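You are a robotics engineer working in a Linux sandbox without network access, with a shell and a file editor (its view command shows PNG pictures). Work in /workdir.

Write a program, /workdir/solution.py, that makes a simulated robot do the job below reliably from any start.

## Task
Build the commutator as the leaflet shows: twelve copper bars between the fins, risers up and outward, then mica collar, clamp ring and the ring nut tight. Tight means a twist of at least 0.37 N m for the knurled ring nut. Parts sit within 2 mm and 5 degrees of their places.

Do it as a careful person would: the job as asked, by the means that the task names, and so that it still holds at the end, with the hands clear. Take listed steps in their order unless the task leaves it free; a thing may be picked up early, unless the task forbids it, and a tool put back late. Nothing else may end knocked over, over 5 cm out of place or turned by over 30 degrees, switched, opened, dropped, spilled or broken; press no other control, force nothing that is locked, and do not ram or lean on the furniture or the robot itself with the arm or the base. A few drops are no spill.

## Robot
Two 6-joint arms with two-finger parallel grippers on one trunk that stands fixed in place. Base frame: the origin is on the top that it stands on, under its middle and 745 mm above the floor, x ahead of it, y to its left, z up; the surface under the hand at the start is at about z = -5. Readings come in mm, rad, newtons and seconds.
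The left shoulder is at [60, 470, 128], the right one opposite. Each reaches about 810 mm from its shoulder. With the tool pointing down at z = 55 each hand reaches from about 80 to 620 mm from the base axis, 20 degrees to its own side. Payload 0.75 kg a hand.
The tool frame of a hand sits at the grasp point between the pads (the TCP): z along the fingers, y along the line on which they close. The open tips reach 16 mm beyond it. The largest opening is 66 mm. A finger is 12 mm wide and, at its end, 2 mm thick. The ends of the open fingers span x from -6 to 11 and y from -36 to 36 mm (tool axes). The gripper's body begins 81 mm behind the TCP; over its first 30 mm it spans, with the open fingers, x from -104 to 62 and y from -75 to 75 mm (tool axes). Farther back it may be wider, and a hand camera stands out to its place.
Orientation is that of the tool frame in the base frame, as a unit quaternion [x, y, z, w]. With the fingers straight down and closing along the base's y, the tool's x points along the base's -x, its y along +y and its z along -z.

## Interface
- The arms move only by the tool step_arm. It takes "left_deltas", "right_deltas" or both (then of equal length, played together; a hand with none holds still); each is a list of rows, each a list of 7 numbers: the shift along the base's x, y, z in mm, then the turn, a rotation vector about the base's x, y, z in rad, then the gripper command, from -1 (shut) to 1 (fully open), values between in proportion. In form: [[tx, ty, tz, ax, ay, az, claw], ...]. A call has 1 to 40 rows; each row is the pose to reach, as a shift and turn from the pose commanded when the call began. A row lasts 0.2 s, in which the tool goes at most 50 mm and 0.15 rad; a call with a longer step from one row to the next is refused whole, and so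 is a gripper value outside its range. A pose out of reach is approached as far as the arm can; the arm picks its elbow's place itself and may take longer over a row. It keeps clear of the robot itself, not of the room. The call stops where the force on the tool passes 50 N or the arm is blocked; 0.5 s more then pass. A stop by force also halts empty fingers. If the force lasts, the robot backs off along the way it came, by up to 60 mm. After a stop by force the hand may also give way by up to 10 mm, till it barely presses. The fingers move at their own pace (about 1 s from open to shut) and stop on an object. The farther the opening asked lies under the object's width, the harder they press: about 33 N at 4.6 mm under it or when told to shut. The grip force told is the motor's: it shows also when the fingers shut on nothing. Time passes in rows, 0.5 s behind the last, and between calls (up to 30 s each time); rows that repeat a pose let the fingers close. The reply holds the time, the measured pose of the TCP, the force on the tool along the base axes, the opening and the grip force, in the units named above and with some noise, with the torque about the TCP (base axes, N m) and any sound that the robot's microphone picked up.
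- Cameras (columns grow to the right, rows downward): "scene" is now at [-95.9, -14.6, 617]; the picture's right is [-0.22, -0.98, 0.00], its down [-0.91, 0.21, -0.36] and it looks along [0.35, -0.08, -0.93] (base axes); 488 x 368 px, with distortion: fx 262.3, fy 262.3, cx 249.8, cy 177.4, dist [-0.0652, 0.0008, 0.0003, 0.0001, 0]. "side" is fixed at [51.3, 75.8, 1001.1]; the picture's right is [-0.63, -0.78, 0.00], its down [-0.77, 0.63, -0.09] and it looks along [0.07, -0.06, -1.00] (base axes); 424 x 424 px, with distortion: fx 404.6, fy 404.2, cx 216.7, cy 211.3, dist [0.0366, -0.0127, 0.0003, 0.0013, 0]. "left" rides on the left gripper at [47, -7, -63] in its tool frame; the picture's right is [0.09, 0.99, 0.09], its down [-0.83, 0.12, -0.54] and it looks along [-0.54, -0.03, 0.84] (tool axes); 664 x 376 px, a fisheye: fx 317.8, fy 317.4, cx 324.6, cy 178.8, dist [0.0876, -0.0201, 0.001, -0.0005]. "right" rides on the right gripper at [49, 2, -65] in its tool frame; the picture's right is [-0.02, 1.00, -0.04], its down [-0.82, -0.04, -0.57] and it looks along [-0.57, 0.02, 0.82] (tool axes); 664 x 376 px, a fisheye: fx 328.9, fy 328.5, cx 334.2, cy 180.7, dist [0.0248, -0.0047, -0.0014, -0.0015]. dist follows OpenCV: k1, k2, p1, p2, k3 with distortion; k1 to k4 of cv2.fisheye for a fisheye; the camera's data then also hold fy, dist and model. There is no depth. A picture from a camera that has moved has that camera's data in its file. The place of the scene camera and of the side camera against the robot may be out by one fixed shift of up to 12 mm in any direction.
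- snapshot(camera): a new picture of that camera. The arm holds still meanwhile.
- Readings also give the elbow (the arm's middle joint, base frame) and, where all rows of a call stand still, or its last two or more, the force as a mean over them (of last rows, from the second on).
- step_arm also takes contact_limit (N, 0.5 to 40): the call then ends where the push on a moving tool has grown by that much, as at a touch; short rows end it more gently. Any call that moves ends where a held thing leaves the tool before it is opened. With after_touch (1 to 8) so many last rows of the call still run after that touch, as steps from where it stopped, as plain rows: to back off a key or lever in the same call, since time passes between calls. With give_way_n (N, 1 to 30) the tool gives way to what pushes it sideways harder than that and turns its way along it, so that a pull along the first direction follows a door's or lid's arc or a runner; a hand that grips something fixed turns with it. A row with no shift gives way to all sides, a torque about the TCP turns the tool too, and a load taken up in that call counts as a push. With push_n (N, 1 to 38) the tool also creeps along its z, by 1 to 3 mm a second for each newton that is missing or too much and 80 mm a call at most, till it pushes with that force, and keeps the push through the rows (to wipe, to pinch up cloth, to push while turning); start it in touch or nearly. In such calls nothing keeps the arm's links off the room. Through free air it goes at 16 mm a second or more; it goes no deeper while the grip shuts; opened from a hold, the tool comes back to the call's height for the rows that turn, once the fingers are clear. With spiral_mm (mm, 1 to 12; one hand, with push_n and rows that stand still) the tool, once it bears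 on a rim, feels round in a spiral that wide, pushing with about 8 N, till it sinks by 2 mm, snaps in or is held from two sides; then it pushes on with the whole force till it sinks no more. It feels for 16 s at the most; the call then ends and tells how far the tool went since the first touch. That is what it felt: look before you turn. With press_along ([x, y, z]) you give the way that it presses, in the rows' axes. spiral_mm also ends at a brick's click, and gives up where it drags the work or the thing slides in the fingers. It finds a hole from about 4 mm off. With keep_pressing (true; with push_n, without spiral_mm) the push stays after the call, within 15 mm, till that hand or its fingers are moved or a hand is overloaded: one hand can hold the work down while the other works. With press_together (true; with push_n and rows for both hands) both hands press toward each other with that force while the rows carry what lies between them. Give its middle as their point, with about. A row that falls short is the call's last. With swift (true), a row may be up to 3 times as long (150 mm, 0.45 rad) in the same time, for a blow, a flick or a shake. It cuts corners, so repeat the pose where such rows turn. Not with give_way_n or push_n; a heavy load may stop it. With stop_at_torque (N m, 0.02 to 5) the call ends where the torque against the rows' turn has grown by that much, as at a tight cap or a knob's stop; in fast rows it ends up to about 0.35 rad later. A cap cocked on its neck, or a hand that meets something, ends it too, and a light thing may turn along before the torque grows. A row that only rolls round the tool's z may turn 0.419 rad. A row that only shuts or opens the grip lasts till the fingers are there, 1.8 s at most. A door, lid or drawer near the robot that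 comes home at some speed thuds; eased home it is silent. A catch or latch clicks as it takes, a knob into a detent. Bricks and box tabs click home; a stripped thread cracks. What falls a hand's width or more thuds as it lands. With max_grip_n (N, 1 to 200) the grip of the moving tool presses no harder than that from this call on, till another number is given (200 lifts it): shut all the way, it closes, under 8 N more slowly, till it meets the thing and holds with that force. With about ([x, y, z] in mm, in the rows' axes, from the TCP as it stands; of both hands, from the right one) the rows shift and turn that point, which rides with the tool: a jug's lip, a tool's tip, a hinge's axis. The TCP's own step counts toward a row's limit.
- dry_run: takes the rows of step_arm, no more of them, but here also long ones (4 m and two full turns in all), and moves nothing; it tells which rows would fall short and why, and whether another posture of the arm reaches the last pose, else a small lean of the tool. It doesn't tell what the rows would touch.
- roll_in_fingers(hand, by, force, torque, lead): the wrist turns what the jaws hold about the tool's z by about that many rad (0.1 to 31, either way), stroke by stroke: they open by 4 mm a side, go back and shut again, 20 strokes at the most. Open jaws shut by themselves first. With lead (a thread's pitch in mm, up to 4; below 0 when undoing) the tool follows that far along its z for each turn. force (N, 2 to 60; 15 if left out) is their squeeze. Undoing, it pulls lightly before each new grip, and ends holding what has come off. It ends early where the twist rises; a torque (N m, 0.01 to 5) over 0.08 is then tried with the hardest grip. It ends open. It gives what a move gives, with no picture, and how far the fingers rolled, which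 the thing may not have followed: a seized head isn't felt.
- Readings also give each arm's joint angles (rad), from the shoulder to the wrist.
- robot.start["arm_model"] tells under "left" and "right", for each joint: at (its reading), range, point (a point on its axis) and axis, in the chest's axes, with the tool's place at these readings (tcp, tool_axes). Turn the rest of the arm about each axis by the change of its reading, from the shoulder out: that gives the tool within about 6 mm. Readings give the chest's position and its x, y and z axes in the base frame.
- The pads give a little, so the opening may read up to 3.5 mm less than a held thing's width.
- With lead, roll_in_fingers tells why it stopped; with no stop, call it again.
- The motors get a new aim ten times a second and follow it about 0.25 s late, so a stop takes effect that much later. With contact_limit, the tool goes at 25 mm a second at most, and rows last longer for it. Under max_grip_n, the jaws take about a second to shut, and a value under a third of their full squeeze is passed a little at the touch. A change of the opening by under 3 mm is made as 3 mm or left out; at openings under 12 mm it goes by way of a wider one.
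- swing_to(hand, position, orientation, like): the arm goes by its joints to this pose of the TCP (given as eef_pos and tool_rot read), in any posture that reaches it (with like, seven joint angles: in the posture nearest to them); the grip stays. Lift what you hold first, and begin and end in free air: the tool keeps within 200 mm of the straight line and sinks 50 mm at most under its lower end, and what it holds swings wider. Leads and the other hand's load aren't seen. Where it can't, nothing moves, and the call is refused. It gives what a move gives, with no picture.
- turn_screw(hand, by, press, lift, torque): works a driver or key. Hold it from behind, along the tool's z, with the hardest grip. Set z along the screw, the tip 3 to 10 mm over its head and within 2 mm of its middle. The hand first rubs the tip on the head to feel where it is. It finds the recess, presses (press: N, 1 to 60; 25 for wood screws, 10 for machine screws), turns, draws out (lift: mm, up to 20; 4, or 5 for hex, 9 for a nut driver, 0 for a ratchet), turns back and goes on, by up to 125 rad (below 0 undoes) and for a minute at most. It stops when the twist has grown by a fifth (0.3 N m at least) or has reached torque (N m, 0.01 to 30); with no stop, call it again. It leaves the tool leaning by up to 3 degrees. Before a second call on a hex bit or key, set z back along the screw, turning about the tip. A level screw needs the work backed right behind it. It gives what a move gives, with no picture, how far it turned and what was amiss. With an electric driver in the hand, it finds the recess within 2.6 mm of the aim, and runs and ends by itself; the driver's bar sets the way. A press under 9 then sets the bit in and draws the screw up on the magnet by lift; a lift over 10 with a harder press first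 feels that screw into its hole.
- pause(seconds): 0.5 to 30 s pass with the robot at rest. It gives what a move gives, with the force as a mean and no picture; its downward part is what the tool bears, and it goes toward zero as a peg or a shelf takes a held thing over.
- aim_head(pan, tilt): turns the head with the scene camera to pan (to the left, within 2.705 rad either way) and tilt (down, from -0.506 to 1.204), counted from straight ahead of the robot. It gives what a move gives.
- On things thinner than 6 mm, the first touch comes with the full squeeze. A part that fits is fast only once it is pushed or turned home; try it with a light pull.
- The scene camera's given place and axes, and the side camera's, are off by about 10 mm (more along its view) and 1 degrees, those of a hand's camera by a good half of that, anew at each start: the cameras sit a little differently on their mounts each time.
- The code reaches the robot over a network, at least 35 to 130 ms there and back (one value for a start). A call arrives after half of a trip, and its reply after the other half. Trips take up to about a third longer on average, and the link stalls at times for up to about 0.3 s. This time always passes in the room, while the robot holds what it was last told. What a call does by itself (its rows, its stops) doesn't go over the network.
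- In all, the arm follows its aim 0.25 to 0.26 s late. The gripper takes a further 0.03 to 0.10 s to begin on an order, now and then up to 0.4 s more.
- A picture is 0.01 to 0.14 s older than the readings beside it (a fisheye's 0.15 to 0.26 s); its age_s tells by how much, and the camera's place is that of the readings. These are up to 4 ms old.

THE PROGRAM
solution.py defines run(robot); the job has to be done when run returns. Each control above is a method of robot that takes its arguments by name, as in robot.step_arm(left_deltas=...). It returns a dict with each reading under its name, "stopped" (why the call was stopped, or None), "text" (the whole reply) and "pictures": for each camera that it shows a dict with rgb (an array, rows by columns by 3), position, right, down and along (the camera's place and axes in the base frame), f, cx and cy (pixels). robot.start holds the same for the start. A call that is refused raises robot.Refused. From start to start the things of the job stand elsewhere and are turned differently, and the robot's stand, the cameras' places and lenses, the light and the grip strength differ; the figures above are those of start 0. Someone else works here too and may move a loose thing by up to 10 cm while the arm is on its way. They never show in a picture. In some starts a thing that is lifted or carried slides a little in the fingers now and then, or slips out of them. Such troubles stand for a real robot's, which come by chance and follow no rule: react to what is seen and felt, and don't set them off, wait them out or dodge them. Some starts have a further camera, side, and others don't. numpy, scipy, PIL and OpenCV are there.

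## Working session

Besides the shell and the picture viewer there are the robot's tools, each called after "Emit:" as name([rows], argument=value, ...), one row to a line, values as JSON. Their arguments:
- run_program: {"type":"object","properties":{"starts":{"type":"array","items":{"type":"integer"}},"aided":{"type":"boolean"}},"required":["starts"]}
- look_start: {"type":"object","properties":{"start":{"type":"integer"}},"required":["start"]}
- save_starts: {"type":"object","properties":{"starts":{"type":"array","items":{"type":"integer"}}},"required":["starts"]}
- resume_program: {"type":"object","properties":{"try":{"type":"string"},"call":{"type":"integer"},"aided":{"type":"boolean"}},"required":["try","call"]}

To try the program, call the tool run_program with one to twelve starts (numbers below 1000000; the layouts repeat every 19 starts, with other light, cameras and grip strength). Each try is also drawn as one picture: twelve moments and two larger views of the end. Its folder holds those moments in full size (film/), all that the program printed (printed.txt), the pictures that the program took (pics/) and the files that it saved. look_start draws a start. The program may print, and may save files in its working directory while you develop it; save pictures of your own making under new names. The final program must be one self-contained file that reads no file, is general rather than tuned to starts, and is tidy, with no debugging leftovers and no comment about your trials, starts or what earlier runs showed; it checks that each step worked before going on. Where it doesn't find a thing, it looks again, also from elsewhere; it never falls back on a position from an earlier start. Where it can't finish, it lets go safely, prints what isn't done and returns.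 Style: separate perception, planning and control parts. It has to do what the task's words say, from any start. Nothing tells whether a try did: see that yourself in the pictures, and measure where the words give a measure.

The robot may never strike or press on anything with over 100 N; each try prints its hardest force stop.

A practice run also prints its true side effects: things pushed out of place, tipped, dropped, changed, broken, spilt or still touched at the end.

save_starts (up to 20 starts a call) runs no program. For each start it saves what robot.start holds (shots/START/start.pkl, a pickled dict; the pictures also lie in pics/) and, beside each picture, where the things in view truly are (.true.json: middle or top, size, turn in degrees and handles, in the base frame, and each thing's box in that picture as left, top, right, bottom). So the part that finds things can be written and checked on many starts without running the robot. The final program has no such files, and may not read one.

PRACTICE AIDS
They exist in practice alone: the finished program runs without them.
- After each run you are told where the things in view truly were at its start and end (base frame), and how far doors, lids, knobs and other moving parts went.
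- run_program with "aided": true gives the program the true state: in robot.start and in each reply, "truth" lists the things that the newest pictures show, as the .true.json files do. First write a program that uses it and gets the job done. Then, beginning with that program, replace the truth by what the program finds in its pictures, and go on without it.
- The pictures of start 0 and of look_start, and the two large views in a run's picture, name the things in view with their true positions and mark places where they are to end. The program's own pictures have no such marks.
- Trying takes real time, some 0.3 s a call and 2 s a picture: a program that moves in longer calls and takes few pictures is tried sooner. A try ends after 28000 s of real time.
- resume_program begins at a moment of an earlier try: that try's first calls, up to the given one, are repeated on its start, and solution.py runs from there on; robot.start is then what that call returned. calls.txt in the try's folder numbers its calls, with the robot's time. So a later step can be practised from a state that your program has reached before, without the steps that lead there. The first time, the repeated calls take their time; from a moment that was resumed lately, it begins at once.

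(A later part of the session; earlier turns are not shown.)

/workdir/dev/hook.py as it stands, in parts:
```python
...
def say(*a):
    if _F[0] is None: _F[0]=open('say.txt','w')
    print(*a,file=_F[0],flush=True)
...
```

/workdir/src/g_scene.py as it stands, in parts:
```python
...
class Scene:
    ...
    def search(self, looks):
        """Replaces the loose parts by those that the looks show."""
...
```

Emit:
run_program(starts=[4,5,8,9,10,11,12,15,16,17])

```text
start 4: the program ran to its end; ended at 975 s after 470 calls; force stops 0; side effects: none; picture: runs/016_start4/film.png
truly, at the start (base frame, mm): copper bar middle [212.0, 131.0, 26.0], turned 16.0 degrees; copper bar middle [218.0, 89.0, 26.0], turned 7.0 degrees; copper bar middle [223.0, 47.0, 26.0], turned 13.0 degrees; copper bar middle [277.0, 139.0, 26.0], turned 7.0 degrees; copper bar middle [283.0, 96.0, 26.0], turned 8.0 degrees; copper bar middle [288.0, 55.0, 26.0], turned 7.0 degrees; copper bar middle [259.0, -152.0, 26.0], turned -12.0 degrees; copper bar middle [250.0, -193.0, 26.0], turned -12.0 degrees; copper bar middle [241.0, -234.0, 26.0], turned -12.0 degrees; copper bar middle [324.0, -165.0, 26.0], turned -12.0 degrees; copper bar middle [315.0, -207.0, 26.0], turned -12.0 degrees; copper bar middle [306.0, -248.0, 26.0], turned -12.0 degrees; mica collar middle [416.0, -224.0, 7.0], turned -101.0 degrees; steel clamp ring middle [403.0, 94.0, 9.0], turned -102.0 degrees; knurled ring nut middle [382.0, -355.0, 3.0], turned 127.0 degrees; pocket block middle [245.0, 92.0, 6.0], turned -83.0 degrees
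truly, at the end (base frame, mm): copper bar middle [294.0, -11.0, 43.0], turned 116.0 degrees; copper bar middle [278.0, -24.0, 43.0], turned 146.0 degrees; copper bar middle [270.0, -45.0, 43.0], turned 176.0 degrees; copper bar middle [348.0, -29.0, 43.0], turned 26.0 degrees; copper bar middle [334.0, -13.0, 43.0], turned 57.0 degrees; copper bar middle [314.0, -7.0, 43.0], turned 86.0 degrees; copper bar middle [274.0, -65.0, 43.0], turned -154.0 degrees; copper bar middle [288.0, -81.0, 43.0], turned -124.0 degrees; copper bar middle [309.0, -88.0, 43.0], turned -94.0 degrees; copper bar middle [352.0, -50.0, 43.0], turned -4.0 degrees; copper bar middle [345.0, -70.0, 43.0], turned -34.0 degrees; copper bar middle [329.0, -84.0, 43.0], turned -64.0 degrees; mica collar middle [311.0, -48.0, 63.0], turned 144.0 degrees; steel clamp ring middle [310.0, -48.0, 67.0], turned -82.0 degrees; knurled ring nut middle [311.0, -47.0, 84.0], turned 125.0 degrees; pocket block middle [277.0, -199.0, 6.0], turned -102.0 degrees
cpu 55 MB 219

start 5: the program ran to its end; ended at 1032 s after 478 calls; force stops 0; side effects: none; picture: runs/016_start5/film.png
truly, at the start (base frame, mm): copper bar middle [159.0, 187.0, 29.0], turned -14.0 degrees; copper bar middle [156.0, 142.0, 29.0], turned -3.0 degrees; copper bar middle [154.0, 97.0, 29.0], turned -3.0 degrees; copper bar middle [228.0, 183.0, 29.0], turned -2.0 degrees; copper bar middle [226.0, 138.0, 29.0], turned -3.0 degrees; copper bar middle [224.0, 94.0, 29.0], turned -3.0 degrees; copper bar middle [196.0, -203.0, 29.0], turned -3.0 degrees; copper bar middle [193.0, -247.0, 29.0], turned -3.0 degrees; copper bar middle [190.0, -291.0, 29.0], turned -14.0 degrees; copper bar middle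 [265.0, -207.0, 29.0], turned -3.0 degrees; copper bar middle [263.0, -252.0, 29.0], turned -3.0 degrees; copper bar middle [260.0, -296.0, 29.0], turned -3.0 degrees; mica collar middle [419.0, 152.0, 8.0], turned -71.0 degrees; steel clamp ring middle [391.0, -250.0, 10.0], turned -93.0 degrees; knurled ring nut middle [495.0, -300.0, 5.0], turned -62.0 degrees; pocket block middle [186.0, 140.0, 7.0], turned -93.0 degrees
truly, at the end (base frame, mm): copper bar middle [276.0, -17.0, 47.0], turned 116.0 degrees; copper bar middle [259.0, -32.0, 47.0], turned 147.0 degrees; copper bar middle [252.0, -54.0, 47.0], turned 177.0 degrees; copper bar middle [333.0, -36.0, 47.0], turned 27.0 degrees; copper bar middle [318.0, -20.0, 47.0], turned 57.0 degrees; copper bar middle [297.0, -13.0, 47.0], turned 87.0 degrees; copper bar middle [256.0, -75.0, 47.0], turned -152.0 degrees; copper bar middle [271.0, -92.0, 47.0], turned -123.0 degrees; copper bar middle [293.0, -98.0, 47.0], turned -93.0 degrees; copper bar middle [314.0, -94.0, 47.0], turned -64.0 degrees; copper bar middle [338.0, -58.0, 47.0], turned -3.0 degrees; copper bar middle [331.0, -79.0, 47.0], turned -33.0 degrees; mica collar middle [295.0, -55.0, 68.0], turned -97.0 degrees; steel clamp ring middle [295.0, -54.0, 72.0], turned -119.0 degrees; knurled ring nut middle [295.0, -56.0, 90.0], turned 112.0 degrees; pocket block middle [222.0, -249.0, 7.0], turned -93.0 degrees
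cpu 53 MB 219

start 8: the program ran to its end; ended at 935 s after 448 calls; force stops 0; side effects: none; picture: runs/016_start8/film.png
truly, at the start (base frame, mm): copper bar middle [151.0, 246.0, 22.0], turned 4.0 degrees; copper bar middle [155.0, 202.0, 22.0], turned 4.0 degrees; copper bar middle [158.0, 157.0, 22.0], turned 13.0 degrees; copper bar middle [221.0, 252.0, 22.0], turned 4.0 degrees; copper bar middle [224.0, 207.0, 22.0], turned 4.0 degrees; copper bar middle [228.0, 162.0, 22.0], turned 16.0 degrees; copper bar middle [171.0, -148.0, 22.0], turned 14.0 degrees; copper bar middle [177.0, -193.0, 22.0], turned 19.0 degrees; copper bar middle [183.0, -237.0, 22.0], turned 7.0 degrees; copper bar middle [240.0, -140.0, 22.0], turned 7.0 degrees; copper bar middle [246.0, -184.0, 22.0], turned 7.0 degrees; copper bar middle [252.0, -228.0, 22.0], turned 7.0 degrees; mica collar middle [406.0, -244.0, 1.0], turned -66.0 degrees; steel clamp ring middle [328.0, 237.0, 3.0], turned -97.0 degrees; knurled ring nut middle [348.0, -181.0, -2.0], turned -131.0 degrees; pocket block middle [206.0, -189.0, 0.0], turned -83.0 degrees
truly, at the end (base frame, mm): copper bar middle [253.0, 45.0, 40.0], turned 95.0 degrees; copper bar middle [232.0, 37.0, 40.0], turned 124.0 degrees; copper bar middle [218.0, 20.0, 40.0], turned 154.0 degrees; copper bar middle [291.0, 25.0, 40.0], turned 34.0 degrees; copper bar middle [299.0, 5.0, 40.0], turned 4.0 degrees; copper bar middle [275.0, 41.0, 40.0], turned 65.0 degrees; copper bar middle [213.0, -2.0, 40.0], turned -176.0 degrees; copper bar middle [221.0, -23.0, 40.0], turned -145.0 degrees; copper bar middle [238.0, -37.0, 40.0], turned -115.0 degrees; copper bar middle [260.0, -41.0,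 40.0], turned -85.0 degrees; copper bar middle [281.0, -34.0, 40.0], turned -56.0 degrees; copper bar middle [295.0, -17.0, 40.0], turned -25.0 degrees; mica collar middle [256.0, 1.0, 61.0], turned -84.0 degrees; steel clamp ring middle [256.0, 0.0, 65.0], turned -93.0 degrees; knurled ring nut middle [256.0, 1.0, 83.0], turned 95.0 degrees; pocket block middle [184.0, 204.0, 0.0], turned -85.0 degrees
cpu 54 MB 217

start 9: the program ran to its end; ended at 961 s after 443 calls; force stops 0; side effects: none; picture: runs/016_start9/film.png
truly, at the start (base frame, mm): copper bar middle [121.0, 251.0, 22.0], turned 8.0 degrees; copper bar middle [127.0, 209.0, 22.0], turned 20.0 degrees; copper bar middle [133.0, 166.0, 22.0], turned 14.0 degrees; copper bar middle [187.0, 260.0, 22.0], turned 8.0 degrees; copper bar middle [193.0, 218.0, 22.0], turned 8.0 degrees; copper bar middle [198.0, 175.0, 22.0], turned 8.0 degrees; copper bar middle [157.0, -76.0, 22.0], turned 8.0 degrees; copper bar middle [163.0, -118.0, 22.0], turned 8.0 degrees; copper bar middle [169.0, -161.0, 22.0], turned 8.0 degrees; copper bar middle [223.0, -67.0, 22.0], turned 8.0 degrees; copper bar middle [229.0, -109.0, 22.0], turned 8.0 degrees; copper bar middle [235.0, -151.0, 22.0], turned 8.0 degrees; mica collar middle [363.0, -240.0, 2.0], turned 18.0 degrees; steel clamp ring middle [353.0, -47.0, 4.0], turned -77.0 degrees; knurled ring nut middle [353.0, 145.0, -1.0], turned -98.0 degrees; leaflet middle [510.0, 134.0, 131.0], turned -80.0 degrees
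truly, at the end (base frame, mm): copper bar middle [189.0, 105.0, 39.0], turned 97.0 degrees; copper bar middle [170.0, 96.0, 39.0], turned 127.0 degrees; copper bar middle [157.0, 79.0, 39.0], turned 158.0 degrees; copper bar middle [236.0, 70.0, 39.0], turned 8.0 degrees; copper bar middle [227.0, 89.0, 39.0], turned 39.0 degrees; copper bar middle [210.0, 102.0, 39.0], turned 69.0 degrees; copper bar middle [154.0, 58.0, 39.0], turned -173.0 degrees; copper bar middle [162.0, 38.0, 39.0], turned -142.0 degrees; copper bar middle [179.0, 26.0, 39.0], turned -112.0 degrees; copper bar middle [220.0, 31.0, 39.0], turned -52.0 degrees; copper bar middle [200.0, 23.0, 39.0], turned -82.0 degrees; copper bar middle [233.0, 48.0, 39.0], turned -22.0 degrees; mica collar middle [194.0, 64.0, 59.0], turned 95.0 degrees; steel clamp ring middle [195.0, 65.0, 63.0], turned -91.0 degrees; knurled ring nut middle [195.0, 63.0, 81.0], turned 99.0 degrees; pocket block middle [155.0, 213.0, 1.0], turned -82.0 degrees
cpu 54 MB 219

start 10: the program ran to its end; ended at 1039 s after 497 calls; force stops 0; side effects: none; picture: runs/016_start10/film.png
truly, at the start (base frame, mm): copper bar middle [171.0, 156.0, 29.0], turned -18.0 degrees; copper bar middle [157.0, 113.0, 29.0], turned -18.0 degrees; copper bar middle [143.0, 70.0, 29.0], turned -7.0 degrees; copper bar middle [237.0, 134.0, 29.0], turned -18.0 degrees; copper bar middle [223.0, 91.0, 29.0], turned -18.0 degrees; copper bar middle [209.0, 48.0, 29.0], turned -22.0 degrees; copper bar middle [193.0, -248.0, 29.0], turned 23.0 degrees; copper bar middle [211.0, -290.0, 29.0], turned 23.0 degrees; copper bar middle [229.0, -331.0, 29.0], turned 23.0 degrees; copper bar middle [257.0, -221.0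, 29.0], turned 23.0 degrees; copper bar middle [275.0, -262.0, 29.0], turned 23.0 degrees; copper bar middle [293.0, -303.0, 29.0], turned 14.0 degrees; mica collar middle [428.0, 177.0, 8.0], turned -109.0 degrees; steel clamp ring middle [424.0, -208.0, 10.0], turned -88.0 degrees; knurled ring nut middle [348.0, -349.0, 4.0], turned -144.0 degrees; pocket block middle [185.0, 104.0, 7.0], turned -108.0 degrees
truly, at the end (base frame, mm): copper bar middle [329.0, -20.0, 47.0], turned 83.0 degrees; copper bar middle [290.0, -37.0, 47.0], turned 143.0 degrees; copper bar middle [281.0, -58.0, 47.0], turned 173.0 degrees; copper bar middle [350.0, -28.0, 47.0], turned 53.0 degrees; copper bar middle [307.0, -24.0, 47.0], turned 112.0 degrees; copper bar middle [364.0, -46.0, 47.0], turned 23.0 degrees; copper bar middle [285.0, -80.0, 47.0], turned -157.0 degrees; copper bar middle [298.0, -98.0, 47.0], turned -127.0 degrees; copper bar middle [341.0, -103.0, 47.0], turned -67.0 degrees; copper bar middle [319.0, -106.0, 47.0], turned -97.0 degrees; copper bar middle [367.0, -68.0, 47.0], turned -7.0 degrees; copper bar middle [359.0, -89.0, 47.0], turned -36.0 degrees; mica collar middle [324.0, -63.0, 68.0], turned -71.0 degrees; steel clamp ring middle [324.0, -63.0, 72.0], turned 152.0 degrees; knurled ring nut middle [324.0, -63.0, 90.0], turned 112.0 degrees; pocket block middle [238.0, -278.0, 7.0], turned -67.0 degrees
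cpu 48 MB 219

start 11: the program ran to its end; ended at 1492 s after 794 calls; force stops 0; side effects: none; picture: runs/016_start11/film.png
truly, at the start (base frame, mm): copper bar middle [30.0, 199.0, 22.0], turned -1.0 degrees; copper bar middle [29.0, 156.0, 22.0], turned -1.0 degrees; copper bar middle [28.0, 113.0, 22.0], turned -11.0 degrees; copper bar middle [98.0, 198.0, 22.0], turned -1.0 degrees; copper bar middle [97.0, 154.0, 22.0], turned 2.0 degrees; copper bar middle [96.0, 110.0, 22.0], turned -1.0 degrees; copper bar middle [78.0, -188.0, 22.0], turned 3.0 degrees; copper bar middle [80.0, -232.0, 22.0], turned 3.0 degrees; copper bar middle [83.0, -275.0, 22.0], turned 3.0 degrees; copper bar middle [146.0, -184.0, 22.0], turned 3.0 degrees; copper bar middle [148.0, -228.0, 22.0], turned 3.0 degrees; copper bar middle [150.0, -272.0, 22.0], turned -9.0 degrees; mica collar middle [292.0, -150.0, 2.0], turned -110.0 degrees; steel clamp ring middle [262.0, 132.0, 4.0], turned -54.0 degrees; knurled ring nut middle [292.0, -263.0, -2.0], turned -101.0 degrees; leaflet middle [514.0, 33.0, 125.0], turned -88.0 degrees
truly, at the end (base frame, mm): copper bar middle [206.0, 18.0, 40.0], turned 89.0 degrees; copper bar middle [163.0, -23.0, 40.0], turned 178.0 degrees; copper bar middle [169.0, -2.0, 40.0], turned 149.0 degrees; copper bar middle [241.0, -4.0, 40.0], turned 29.0 degrees; copper bar middle [226.0, 12.0, 40.0], turned 59.0 degrees; copper bar middle [184.0, 13.0, 40.0], turned 119.0 degrees; copper bar middle [168.0, -44.0, 40.0], turned -151.0 degrees; copper bar middle [183.0, -60.0, 40.0], turned -121.0 degrees; copper bar middle [203.0, -66.0, 40.0], turned -91.0 degrees; copper bar middle [225.0, -60.0, 40.0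], turned -62.0 degrees; copper bar middle [246.0, -25.0, 40.0], turned -1.0 degrees; copper bar middle [240.0, -45.0, 40.0], turned -32.0 degrees; mica collar middle [205.0, -25.0, 60.0], turned -91.0 degrees; steel clamp ring middle [204.0, -25.0, 64.0], turned -36.0 degrees; knurled ring nut middle [205.0, -24.0, 82.0], turned -116.0 degrees; pocket block middle [109.0, -230.0, 1.0], turned -87.0 degrees
trouble 418 13 a clamp ring is not where it was seen
not tight
cpu 77 MB 224

start 12: the program ran to its end; ended at 1017 s after 469 calls; force stops 0; side effects: none; picture: runs/016_start12/film.png
truly, at the start (base frame, mm): copper bar middle [247.0, 161.0, 23.0], turned -47.0 degrees; copper bar middle [216.0, 132.0, 23.0], turned -47.0 degrees; copper bar middle [184.0, 103.0, 23.0], turned -47.0 degrees; copper bar middle [292.0, 111.0, 23.0], turned -38.0 degrees; copper bar middle [261.0, 83.0, 23.0], turned -47.0 degrees; copper bar middle [230.0, 54.0, 23.0], turned -47.0 degrees; copper bar middle [181.0, -195.0, 23.0], turned 15.0 degrees; copper bar middle [192.0, -237.0, 23.0], turned 15.0 degrees; copper bar middle [203.0, -278.0, 23.0], turned 15.0 degrees; copper bar middle [245.0, -178.0, 23.0], turned 24.0 degrees; copper bar middle [256.0, -220.0, 23.0], turned 15.0 degrees; copper bar middle [267.0, -261.0, 23.0], turned 14.0 degrees; mica collar middle [335.0, -196.0, 3.0], turned -85.0 degrees; steel clamp ring middle [448.0, 29.0, 5.0], turned 6.0 degrees; knurled ring nut middle [281.0, -405.0, -1.0], turned -91.0 degrees; pocket block middle [235.0, 111.0, 2.0], turned -137.0 degrees
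truly, at the end (base frame, mm): copper bar middle [308.0, -43.0, 40.0], turned 56.0 degrees; copper bar middle [267.0, -41.0, 40.0], turned 117.0 degrees; copper bar middle [244.0, -75.0, 40.0], turned 178.0 degrees; copper bar middle [323.0, -58.0, 40.0], turned 27.0 degrees; copper bar middle [287.0, -36.0, 40.0], turned 87.0 degrees; copper bar middle [251.0, -55.0, 40.0], turned 147.0 degrees; copper bar middle [250.0, -96.0, 40.0], turned -152.0 degrees; copper bar middle [263.0, -112.0, 40.0], turned -123.0 degrees; copper bar middle [305.0, -114.0, 40.0], turned -64.0 degrees; copper bar middle [284.0, -119.0, 40.0], turned -92.0 degrees; copper bar middle [327.0, -79.0, 40.0], turned -2.0 degrees; copper bar middle [320.0, -99.0, 40.0], turned -33.0 degrees; mica collar middle [286.0, -77.0, 60.0], turned -87.0 degrees; steel clamp ring middle [286.0, -78.0, 64.0], turned -64.0 degrees; knurled ring nut middle [286.0, -77.0, 81.0], turned -167.0 degrees; pocket block middle [222.0, -228.0, 2.0], turned -75.0 degrees
cpu 53 MB 219

start 15: the program ran to its end; ended at 1048 s after 475 calls; force stops 0; side effects: none; picture: runs/016_start15/film.png
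truly, at the start (base frame, mm): copper bar middle [145.0, 319.0, 31.0], turned 9.0 degrees; copper bar middle [152.0, 275.0, 31.0], turned 9.0 degrees; copper bar middle [159.0, 231.0, 31.0], turned -2.0 degrees; copper bar middle [213.0, 331.0, 31.0], turned 9.0 degrees; copper bar middle [221.0, 286.0, 31.0], turned 9.0 degrees; copper bar middle [228.0, 242.0, 31.0], turned 12.0 degrees; copper bar middle [235.0, -147.0, 31.0], turned -14.0 degrees; copper bar middle [225.0, -191.0, 31.0], turned -14.0 degrees; copper bar middle [214.0, -234.0, 31.0], turned -20.0 degrees; copper bar middle [304.0, -164.0, 31.0], turned -24.0 degrees; copper bar middle [292.0, -208.0, 31.0], turned -14.0 degrees; copper bar middle [281.0, -251.0, 31.0], turned -14.0 degrees; mica collar middle [316.0, 218.0, 10.0], turned -110.0 degrees; steel clamp ring middle [351.0, -91.0, 12.0], turned -98.0 degrees; knurled ring nut middle [380.0, -219.0, 6.0], turned -86.0 degrees; pocket block middle [181.0, 280.0, 9.0], turned -81.0 degrees
truly, at the end (base frame, mm): copper bar middle [261.0, 91.0, 49.0], turned 99.0 degrees; copper bar middle [241.0, 82.0, 49.0], turned 129.0 degrees; copper bar middle [228.0, 63.0, 49.0], turned 159.0 degrees; copper bar middle [312.0, 54.0, 49.0], turned 9.0 degrees; copper bar middle [302.0, 75.0, 49.0], turned 40.0 degrees; copper bar middle [284.0, 88.0, 49.0], turned 70.0 degrees; copper bar middle [253.0, 7.0, 49.0], turned -110.0 degrees; copper bar middle [236.0, 20.0, 49.0], turned -140.0 degrees; copper bar middle [226.0, 41.0, 49.0], turned -170.0 degrees; copper bar middle [296.0, 14.0, 49.0], turned -51.0 degrees; copper bar middle [276.0, 5.0, 49.0], turned -81.0 degrees; copper bar middle [260.0, -246.0, 32.0], turned -79.0 degrees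; mica collar middle [316.0, 218.0, 10.0], turned -110.0 degrees; steel clamp ring middle [351.0, -91.0, 12.0], turned -98.0 degrees; knurled ring nut middle [380.0, -219.0, 6.0], turned -86.0 degrees; pocket block middle [181.0, 280.0, 9.0], turned -81.0 degrees
trouble 230 8 stopped in row 7 (right hand): the held thing left the tool; the commanded pose is now the measured one
trouble 386 11 no copper bar is to be seen
trouble 440 11 no copper bar is to be seen
trouble 475 11 no copper bar is to be seen
cpu 111 MB 225

start 16: the program ran to its end; ended at 987 s after 453 calls; force stops 0; side effects: none; picture: runs/016_start16/film.png
truly, at the start (base frame, mm): copper bar middle [209.0, 205.0, 23.0], turned -5.0 degrees; copper bar middle [199.0, 165.0, 23.0], turned -14.0 degrees; copper bar middle [189.0, 124.0, 23.0], turned -14.0 degrees; copper bar middle [272.0, 189.0, 23.0], turned -14.0 degrees; copper bar middle [262.0, 149.0, 23.0], turned -14.0 degrees; copper bar middle [252.0, 109.0, 23.0], turned -14.0 degrees; copper bar middle [165.0, -195.0, 23.0], turned 48.0 degrees; copper bar middle [196.0, -223.0, 23.0], turned 48.0 degrees; copper bar middle [227.0, -251.0, 23.0], turned 48.0 degrees; copper bar middle [209.0, -147.0, 23.0], turned 48.0 degrees; copper bar middle [240.0, -175.0, 23.0], turned 48.0 degrees; copper bar middle [270.0, -202.0, 23.0], turned 36.0 degrees; mica collar middle [387.0, 143.0, 4.0], turned -104.0 degrees; steel clamp ring middle [397.0, -149.0, 6.0], turned -112.0 degrees; knurled ring nut middle [421.0, -246.0, 1.0], turned -76.0 degrees; pocket block middle [215.0, -202.0, 3.0], turned -42.0 degrees
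truly, at the end (base frame, mm): copper bar middle [278.0, 13.0, 40.0], turned 98.0 degrees; copper bar middle [259.0, 5.0, 40.0], turned 128.0 degrees; copper bar middle [246.0, -11.0, 40.0], turned 157.0 degrees; copper bar middle [315.0, -2.0, 40.0], turned 39.0 degrees; copper bar middle [323.0, -21.0, 40.0], turned 8.0 degrees; copper bar middle [298.0, 11.0, 40.0], turned 69.0 degrees; copper bar middle [243.0, -32.0, 40.0], turned -173.0 degrees; copper bar middle [268.0, -64.0, 40.0], turned -111.0 degrees; copper bar middle [307.0, -58.0, 40.0], turned -52.0 degrees; copper bar middle [252.0, -51.0, 40.0], turned -142.0 degrees; copper bar middle [288.0, -66.0, 40.0], turned -82.0 degrees; copper bar middle [320.0, -42.0, 40.0], turned -22.0 degrees; mica collar middle [283.0, -26.0, 59.0], turned 42.0 degrees; steel clamp ring middle [283.0, -25.0, 63.0], turned -149.0 degrees; knurled ring nut middle [283.0, -26.0, 80.0], turned -170.0 degrees; pocket block middle [214.0, -203.0, 3.0], turned -42.0 degrees
cpu 54 MB 220

start 17: the program ran to its end; ended at 1006 s after 484 calls; force stops 0; side effects: none; picture: runs/016_start17/film.png
truly, at the start (base frame, mm): copper bar middle [148.0, 180.0, 22.0], turned 10.0 degrees; copper bar middle [156.0, 138.0, 22.0], turned 10.0 degrees; copper bar middle [163.0, 96.0, 22.0], turned 10.0 degrees; copper bar middle [213.0, 192.0, 22.0], turned 10.0 degrees; copper bar middle [221.0, 150.0, 22.0], turned 10.0 degrees; copper bar middle [228.0, 108.0, 22.0], turned 10.0 degrees; copper bar middle [233.0, -196.0, 22.0], turned 33.0 degrees; copper bar middle [256.0, -232.0, 22.0], turned 33.0 degrees; copper bar middle [280.0, -268.0, 22.0], turned 41.0 degrees; copper bar middle [289.0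, -160.0, 22.0], turned 33.0 degrees; copper bar middle [312.0, -196.0, 22.0], turned 27.0 degrees; copper bar middle [335.0, -232.0, 22.0], turned 33.0 degrees; mica collar middle [447.0, -24.0, 2.0], turned -57.0 degrees; steel clamp ring middle [405.0, 162.0, 4.0], turned -89.0 degrees; knurled ring nut middle [402.0, -126.0, -1.0], turned -72.0 degrees; pocket block middle [280.0, -217.0, 1.0], turned -57.0 degrees
truly, at the end (base frame, mm): copper bar middle [298.0, 46.0, 39.0], turned 100.0 degrees; copper bar middle [279.0, 37.0, 39.0], turned 130.0 degrees; copper bar middle [267.0, 20.0, 39.0], turned 160.0 degrees; copper bar middle [336.0, 32.0, 39.0], turned 40.0 degrees; copper bar middle [319.0, 44.0, 39.0], turned 70.0 degrees; copper bar middle [346.0, 13.0, 39.0], turned 9.0 degrees; copper bar middle [265.0, -1.0, 39.0], turned -171.0 degrees; copper bar middle [291.0, -32.0, 39.0], turned -109.0 degrees; copper bar middle [273.0, -20.0, 39.0], turned -140.0 degrees; copper bar middle [312.0, -34.0, 39.0], turned -79.0 degrees; copper bar middle [331.0, -25.0, 39.0], turned -50.0 degrees; copper bar middle [344.0, -8.0, 39.0], turned -20.0 degrees; mica collar middle [306.0, 6.0, 58.0], turned -92.0 degrees; steel clamp ring middle [305.0, 6.0, 62.0], turned -56.0 degrees; knurled ring nut middle [305.0, 6.0, 80.0], turned -6.0 degrees; pocket block middle [280.0, -217.0, 1.0], turned -57.0 degrees
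cpu 51 MB 219
```

```bash
cd /workdir && cat > dev/nut.py <<'E'
import sys,re,glob
for d in sys.argv[1:]:
    o=d[5:]+':'; on=False
    for l in open(d+'/say.txt'):
        on|='TIGHTEN' in l
        if not on: continue
        if 'grip [0' in l or 'grip [ 0' in l: o+=' |g'+l.split('gap ')[1].split()[0]
        if 'torque grew' in l: o+=' STOP'
        m=re.search(r'roll (\S+) q5 (\S+) tq (\S+) gap (\S+)',l)
        if m: o+=(' q%d:%s'%(float(m[2]),m[3]) if abs(float(m[1]))>9 else ' %d'%(100*float(m[3])))
    print(o)
E
python dev/nut.py runs/016_start11; python dev/nut.py runs/016_start{4,5,8,9,10,12,16,17} | sed 's/:.*|/ /'; grep -A5 "#230 step" runs/016_start15/say.txt | cut -c1-150; grep -B9 "#230 step" runs/016_start15/say.txt | grep grip;  python dev/show.py 016_start15 2 0.8 232p 247p
```

```text
016_start11: |g44.9 q130:0.13 |g44.0 q130:0.14 |g44.7 q131:0.14 |g44.8 q131:0.13 |g44.9 q130:0.17 |g43.6 STOP q-66:-0.28 -3 42 80 78 75 77 75 76 72 69 74 63 64 68 68 15 |g44.7 STOP q-146:-0.33 1 44 51 47 44 46 41 34 32 28 26 24 18 17 8 9 |g44.7 STOP q-146:-0.35 -12 40 50 48 42 41 33 35 35 34 28 23 18 16 8 4 |g44.7 STOP q-146:-0.36 -8 38 54 51 48 44 37 33 31 28 28 28 22 16 13 5 |g44.7 STOP q-146:-0.33 23 57 56 48 52 46 40 42 38 25 26 28 30 21 19 8 |g44.7 STOP q-146:-0.36 -4 39 56 54 50 51 40 41 37 36 33 31 28 22 19 18 |g44.5 STOP q-146:-0.31 2 43 49 49 46 46 36 34 33 33 27 22 27 15 13 12 |g44.5 STOP q-147:-0.29 20 56 55 55 47 47 40 41 36 36 32 26 23 28 17 19 |g44.5 STOP q-147:-0.27 26 56 63 59 46 44 44 36 35 37 31 28 31 25 22 16
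016_start4 g43.2 STOP q-133:-0.25 18 65 74 78 81
016_start5 g45.8 STOP q-61:-0.27 23 66 89
016_start8 g45.8 STOP q-68:-0.12 35 72 82
016_start9 g43.6 STOP q-9:-0.94 -35 -4 47 94
016_start10 g45.1 STOP q52:-0.22 25 65 84
016_start12 g43.7 STOP q-59:-0.45 -2 34 77 77 82
016_start16 g41.8 STOP q-51:-0.25 15 75 89
016_start17 g43.0 STOP q18:-0.47 5 50 79 80 83
   #230 step_arm ['stopped in row 7 (right hand): the held thing left the tool; the commanded pose is now the measured one']
TROUBLE stopped in row 7 (right hand): the held thing left the tool; the commanded pose is now the measured one
   #231 r move [ 296.9 -248.   145.7] left [-0.2  0.2  0.1  0.1  0.1 -0.3] F [0.4, -0.4, -4.5] gap 65.9 Tz 0.0 
#232 SURVEY
   #234 r move [ 330. -380.  200.] left [ 1.   0.9  1.5 -0.1 -0.4  0.1] F [-5.7, -1.2, -3.4] gap 65.9 Tz 0.06 
   #236 r move [ 300. -240.  200.] left [-0.1  0.1  1.4 -0.   0.2  0.2] F [-4.6, -6.0, -3.2] gap 65.9 Tz 0.06 
   #229 grip [0] gap 18.2 pad [ 295.8 -252.3   50. ]Traceback (most recent call last):
  File "/workdir/dev/show.py", line 10, in <module>
    r=[r for k,_,r,m in LOG if k=='snapshot' and m==n][0]; name,p=list(r['pictures'].items())[0]
      ~~~~~~~~~~~~~~~~~~~~~~~~~~~~~~~~~~~~~~~~~~~~~~~~^^^
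IndexError: list index out of range
```

View /workdir/tmp/a.png

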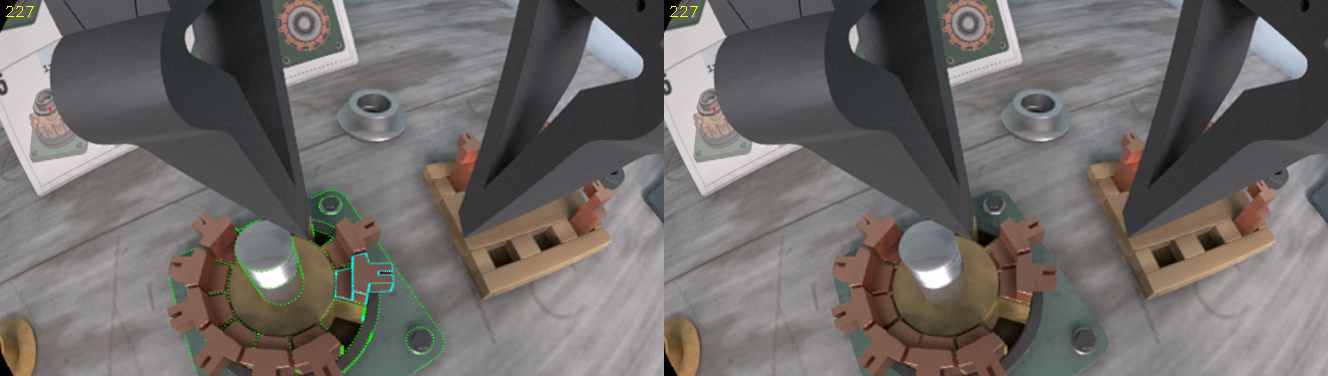

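```bash
cd /workdir && grep snapshot runs/016_start15/calls.txt | awk '{print $1}' | tr -d ':.' | awk '$1>228 && $1<250' | tr '\n' ' '; python dev/show.py 016_start15 2 1 232p 237p
```

```text
232 235 237 239 242 245 249 
```

View /workdir/tmp/a.png

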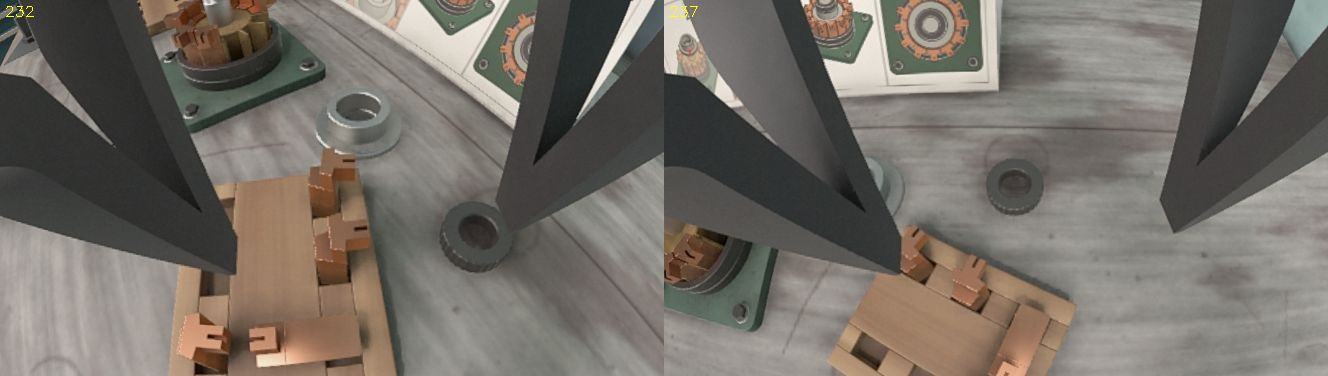

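```bash
cd /workdir && wc -l src/*.py dev/*.py && cat src/m_builder.py
```

```text
    92 src/a_geometry.py
    98 src/b_shapes.py
   190 src/c_parts.py
   202 src/d_fit.py
    76 src/e_look.py
    80 src/f_calibration.py
    88 src/g_scene.py
    76 src/h_arm_model.py
   112 src/i_plan.py
   143 src/k_control.py
   256 src/m_builder.py
    44 dev/barba.py
    71 dev/base.py
    14 dev/crop.py
    32 dev/e1.py
    48 dev/e2.py
    14 dev/e3.py
    71 dev/e4.py
    65 dev/e5.py
    84 dev/e6.py
    17 dev/e7.py
    29 dev/e8.py
     7 dev/ed.py
    18 dev/fingba.py
    67 dev/fingba2.py
    30 dev/fric.py
   103 dev/hook.py
    68 dev/hubba.py
    17 dev/hubba2.py
    27 dev/hubba3.py
    23 dev/lag.py
    61 dev/lib.py
    12 dev/mont.py
    11 dev/nut.py
    16 dev/plot.py
    21 dev/ringba.py
    32 dev/sag.py
    20 dev/show.py
    11 dev/stats.py
  2446 total
class Builder:
    """Runs the job step by step, and checks each step."""

    WEIGHTS = {Bar: 1.1, Collar: 0.3, ClampRing: 2.7, Nut: 1.2}
    SETBACKS = 14
    TIGHT = 0.8

    def __init__(self, robot):
        self.robot = robot
        self.arms = [Arm(robot, side) for side in ("left", "right")]
        self.calibration = Calibration(self.arms)
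        self.planner = Planner(self.arms, robot.start["pictures"]["scene"]["position"])
        self.arm = self.scene = None
        self.surveys = 0

    def look(self):
        return Look(self.arm.picture(), self.arm)

    def use(self, arm):
        """Parks the arm that was at work if another one takes over."""
        if self.arm not in (None, arm):
            self.travel(self.planner.parking(self.arm))
        self.arm = arm

    def travel(self, goal, hang=40.0, radius=50.0):
        obstacles = self.scene.obstacles() if self.scene else np.zeros((0, 4))
        self.arm.move(*self.planner.route(self.arm.tool, goal, obstacles, hang, radius))

    # ---------------------------------------------------------------------------------- finding things

    def survey(self):
        looks = []
        for arm in sorted(self.arms, key=lambda arm: arm is not self.arm):
            self.use(arm)
            arm.opening = Fingers.OPEN
            for lookout in self.planner.survey(arm, self.surveys % 2):
                self.travel(lookout)
                looks.append(self.look())
        self.surveys += 1
        return looks

    def prepare(self):
        """Finds the hub, calibrates both hands on it, and finds the parts."""
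        calibration = self.calibration
        for arm in self.arms:
            arm.move(self.planner.parking(arm))
            calibration.see_fingers(arm, View(arm.picture()))
        looks = self.survey()
        if not calibration.spot_hub(looks):
            looks += self.survey()
            if not calibration.spot_hub(looks):
                raise Trouble("the hub is not to be seen")
        for arm in sorted(self.arms, key=lambda arm: arm is not self.arm):
            self.use(arm)
            for view in self.planner.hub_views(arm, calibration.hub):
                self.travel(view)
                calibration.see_hub(self.look(), 10)
        self.scene = Scene(calibration.hub, calibration.scale)
        self.scene.search(looks)

    def plan(self, kind):
        if not any(part.kind is kind for part in self.scene.loose):
            self.scene.search(self.survey())
        if not any(part.kind is kind for part in self.scene.loose):
            raise Trouble(f"no {kind.NAME} is to be seen")
        plan = self.planner.choose(self.scene, kind, self.arm)
        if plan.cost > Planner.IMPOSSIBLE:
            self.scene.loose.remove(plan.part)
            raise Trouble(f"a {kind.NAME} is out of reach")
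        return plan

    # ---------------------------------------------------------------------------------- taking a part

    def sight(self, part, doubt):
        """Looks at a loose part again; forgets it if it is not there."""
        look, kind = self.look(), part.kind
        fit = look.find(self.scene.resting[kind], part.place, [doubt] * 3 + [0.025] * 2 + [0.02 * doubt if kind is Bar else 0.001],
                        self.scene.things(part))
        if fit.score < Fit.SOUND:
            self.scene.loose.remove(part)
            raise Trouble(f"a {kind.NAME} is not where it was seen")
        part.place = fit.place

    def take(self, plan):
        arm, part, grip = self.arm, plan.part, plan.spin @ plan.grip
        wide = width(part.kind, self.scene.scale)
        arm.opening = 36 if part.kind is Bar else Fingers.OPEN
        self.travel(part.place @ grip @ shift(z=-35 if part.kind is Bar else -60))
        self.sight(part, 6)
        arm.opening = min(wide + 16, Fingers.OPEN)
        arm.settle(part.place @ grip @ shift(z=-16))
        self.sight(part, 2)
        arm.settle(part.place @ grip)
        arm.grip(0)
        if abs(arm.gap + 1 - wide) > 3:
            self.release(wide + 16)
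            raise Trouble(f"the grip missed a {part.kind.NAME}")
        self.scene.loose.remove(part)
        plan.grip = inverse(part.place @ plan.spin) @ arm.tool
        arm.load = self.WEIGHTS[part.kind]
        arm.move(shift(z=22) @ arm.tool, step=8)

    def release(self, opening):
        """Stops pressing, opens the fingers and draws them back."""
        arm = self.arm
        arm.load = 0.0
        arm.relax()
        arm.grip(min(opening, Fingers.OPEN))
        arm.move(arm.tool @ shift(z=-22), step=8)

    # ---------------------------------------------------------------------------------- fitting a part

    def line_up(self, plan):
        """Sees how the part lies in the fingers; returns its seat as the hand sees it."""
        scene, kind, look = self.scene, plan.part.kind, self.look()
        doubt = [1.5, 3, 3, 0.08, 0.03, 0.03] if kind is Bar else [3, 3, 3, 0.06, 0.06, 0.001]
        held = look.find(scene.shapes[kind], look.tool @ inverse(plan.grip), doubt)
        if held.score > Fit.SOUND:
            plan.grip = inverse(held.place) @ look.tool
        hub = look.find(scene.shapes[Hub], scene.hub, [2, 2, 2, 0.01, 0.01, 0.01],
                        scene.things()[1:] + [(scene.shapes[kind], held.place)])
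        if hub.score > Fit.SOUND and hub.sight > 60:
            return hub.place @ inverse(scene.hub) @ plan.seat
        return plan.seat

    def insert_bar(self, plan):
        """Lowers the bar a little outside its slot, wedges it in between the fins and pushes it down."""
        arm, tip = self.arm, turn(Y, DEG)
        above = plan.seat @ shift(8, 0, Bar.HEIGHT * self.scene.scale + 9)
        self.travel(above @ plan.grip, plan.grip[2, 3] + 9, Bar.RADIUS + 8)
        for _ in range(3):
            seat = self.line_up(plan)
            arm.settle(seat @ shift(8, 0, 41) @ plan.grip, within=1.2)
            if arm.move(seat @ shift(8, 0, 20) @ tip @ plan.grip, step=6, touching=True)[2] > -5:
                arm.move(seat @ shift(-3, 0, 20) @ tip @ plan.grip, step=4, touching=True)
                arm.move(seat @ shift(-2, 0, 9) @ tip @ plan.grip, seat @ shift(z=-4) @ plan.grip, step=4, touching=True)
                if (inverse(seat) @ arm.tool @ inverse(plan.grip))[2, 3] < 1.5:
                    return self.release(arm.gap + 8)
            arm.move(shift(z=20) @ arm.tool, above @ plan.grip, step=8)
        raise Trouble("a bar does not go into its slot")

    def slip_on(self, plan):
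        """Lowers a round part over the shaft as far as it goes."""
        arm, kind, k = self.arm, plan.part.kind, self.scene.scale
        top = k * (Hub.SHAFT_TOP - kind.SEAT)
        bottom = top - 10 * k if kind is Nut else 0
        self.travel(plan.seat @ shift(z=top + 15) @ plan.grip, plan.grip[2, 3] + 15, kind.RADIUS + 15)
        for _ in range(3):
            arm.settle(plan.seat @ shift(z=top + 8) @ plan.grip)
            self.line_up(plan)
            arm.settle(plan.seat @ shift(z=top + 4) @ plan.grip, within=1.0, tries=5)
            for z in (top - 8, (top + bottom) / 2 - 6, bottom - 4):
                short = -arm.move(plan.seat @ shift(z=z) @ plan.grip, step=4, touching=True)[2]
                if short > 6.5:
                    break
            else:
                return self.release(arm.gap + 12)
        raise Trouble(f"the {kind.NAME} does not go over the shaft")

    def inspect(self, kind, place):
        """Where a part on the hub is, against where it should be, as a twist; None if it is not there."""
        scene, look = self.scene, self.look()
        hub = look.find(scene.shapes[Hub], scene.hub, [2, 2, 2, 0.01, 0.01, 0.01],
                        scene.things()[1:] + [(scene.shapes[kind], place)])
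        if hub.score > Fit.SOUND:
            place = hub.place @ inverse(scene.hub) @ place
        fit = look.find(scene.shapes[kind], place, [2, 2, 4, 0.03, 0.03, 0.03 if kind is Bar else 0.001], scene.things())
        return difference(fit.place, place) if fit.score > Fit.SOUND else None

    def fit(self, kind):
        plan = self.plan(kind)
        self.use(plan.arm)
        self.take(plan)
        (self.insert_bar if kind is Bar else self.slip_on)(plan)
        self.arm.opening = 50 if kind is Bar else Fingers.OPEN
        if kind is not Nut:
            self.arm.move(shift(z=55) @ plan.seat @ plan.grip, step=20)
            off = self.inspect(kind, plan.seat)
            if off is None or length(off[:3]) > 4.5:
                print("not seated", kind.NAME, off)
        self.scene.fitted.append(Part(kind, plan.seat))

    # ---------------------------------------------------------------------------------- the nut

    def grasp_nut(self, height):
        """Takes the nut on the shaft with the wrist wound back. Returns its height over its seat."""
        arm, scene = self.arm, self.scene
        grip = shift(z=Nut.HEIGHT * scene.scale - 2) @ DOWN @ shift(*-Fingers.PAD)
        seat = scene.fitted[-1].place
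        seat = seat @ turn(Z, arm.joints_for(seat @ grip)[5] + Arm.ROLL)
        arm.opening = width(Nut, scene.scale) + 13
        self.travel(seat @ shift(z=height + 16) @ grip, hang=0)
        fit = self.look().find(scene.shapes[Nut], seat @ shift(z=height), [2, 2, 3, 0.03, 0.03, 0.001], scene.things()[:1])
        nut = shift(*fit.place[:3, 3]) @ turn(Z, heading(seat))
        arm.settle(nut @ grip, within=1.2, tries=4)
        arm.grip(0)
        arm.relax()
        return nut[2, 3] - seat[2, 3]

    def stroke(self, step):
        """Turns the nut as far as the wrist goes; tells whether it is tight."""
        arm = self.arm
        try:
            arm.roll(Arm.ROLL - 0.3 - arm.joints[5], Nut.PITCH, step, stop_at_torque=0.35)
        except Trouble:
            steps = 16
        else:
            steps = 16 * (arm.torque[2] > 0.3)
        for _ in range(steps):
            arm.roll(DEG, Nut.PITCH)
            if arm.torque[2] > self.TIGHT:
                return True
        return False

    def tighten(self):
        over = shift(z=70) @ self.scene.fitted[-1].place @ DOWN
        arm = max(self.arms, key=lambda arm: arm.linkage.slack(over))
        if arm is not self.arm:
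            self.use(arm)
            self.travel(over @ turn(Z, -arm.joints_for(over)[5]))
        height, confirmed = 6, 0
        for _ in range(14):
            height = self.grasp_nut(height)
            tight = self.stroke(0.1 if height > 3 else 0.05)
            arm.grip(arm.gap + 13)
            if tight:
                break
        else:
            print("not tight")
        arm.move(shift(z=30) @ arm.tool)

    def build(self):
        self.prepare()
        setbacks = 0
        for kind in (Bar, Collar, ClampRing, Nut):
            while self.scene.seats(kind):
                try:
                    self.fit(kind)
                except Trouble as trouble:
                    print("trouble", self.robot.n, len(self.scene.fitted), trouble)
                    say("TROUBLE", trouble)
                    setbacks += 1
                    if "left the tool" in str(trouble):
                        self.arm.load = 0
                        self.arm.opening = 66
                        self.arm.move(shift(z=60) @ self.arm.tool)
                        self.look()
                        self.scene.search(self.survey())
                    if setbacks > 3 or self.arm.load:
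                        return
        self.tighten()
        self.use(None)


def run(robot):
    Builder(robot).build()
```

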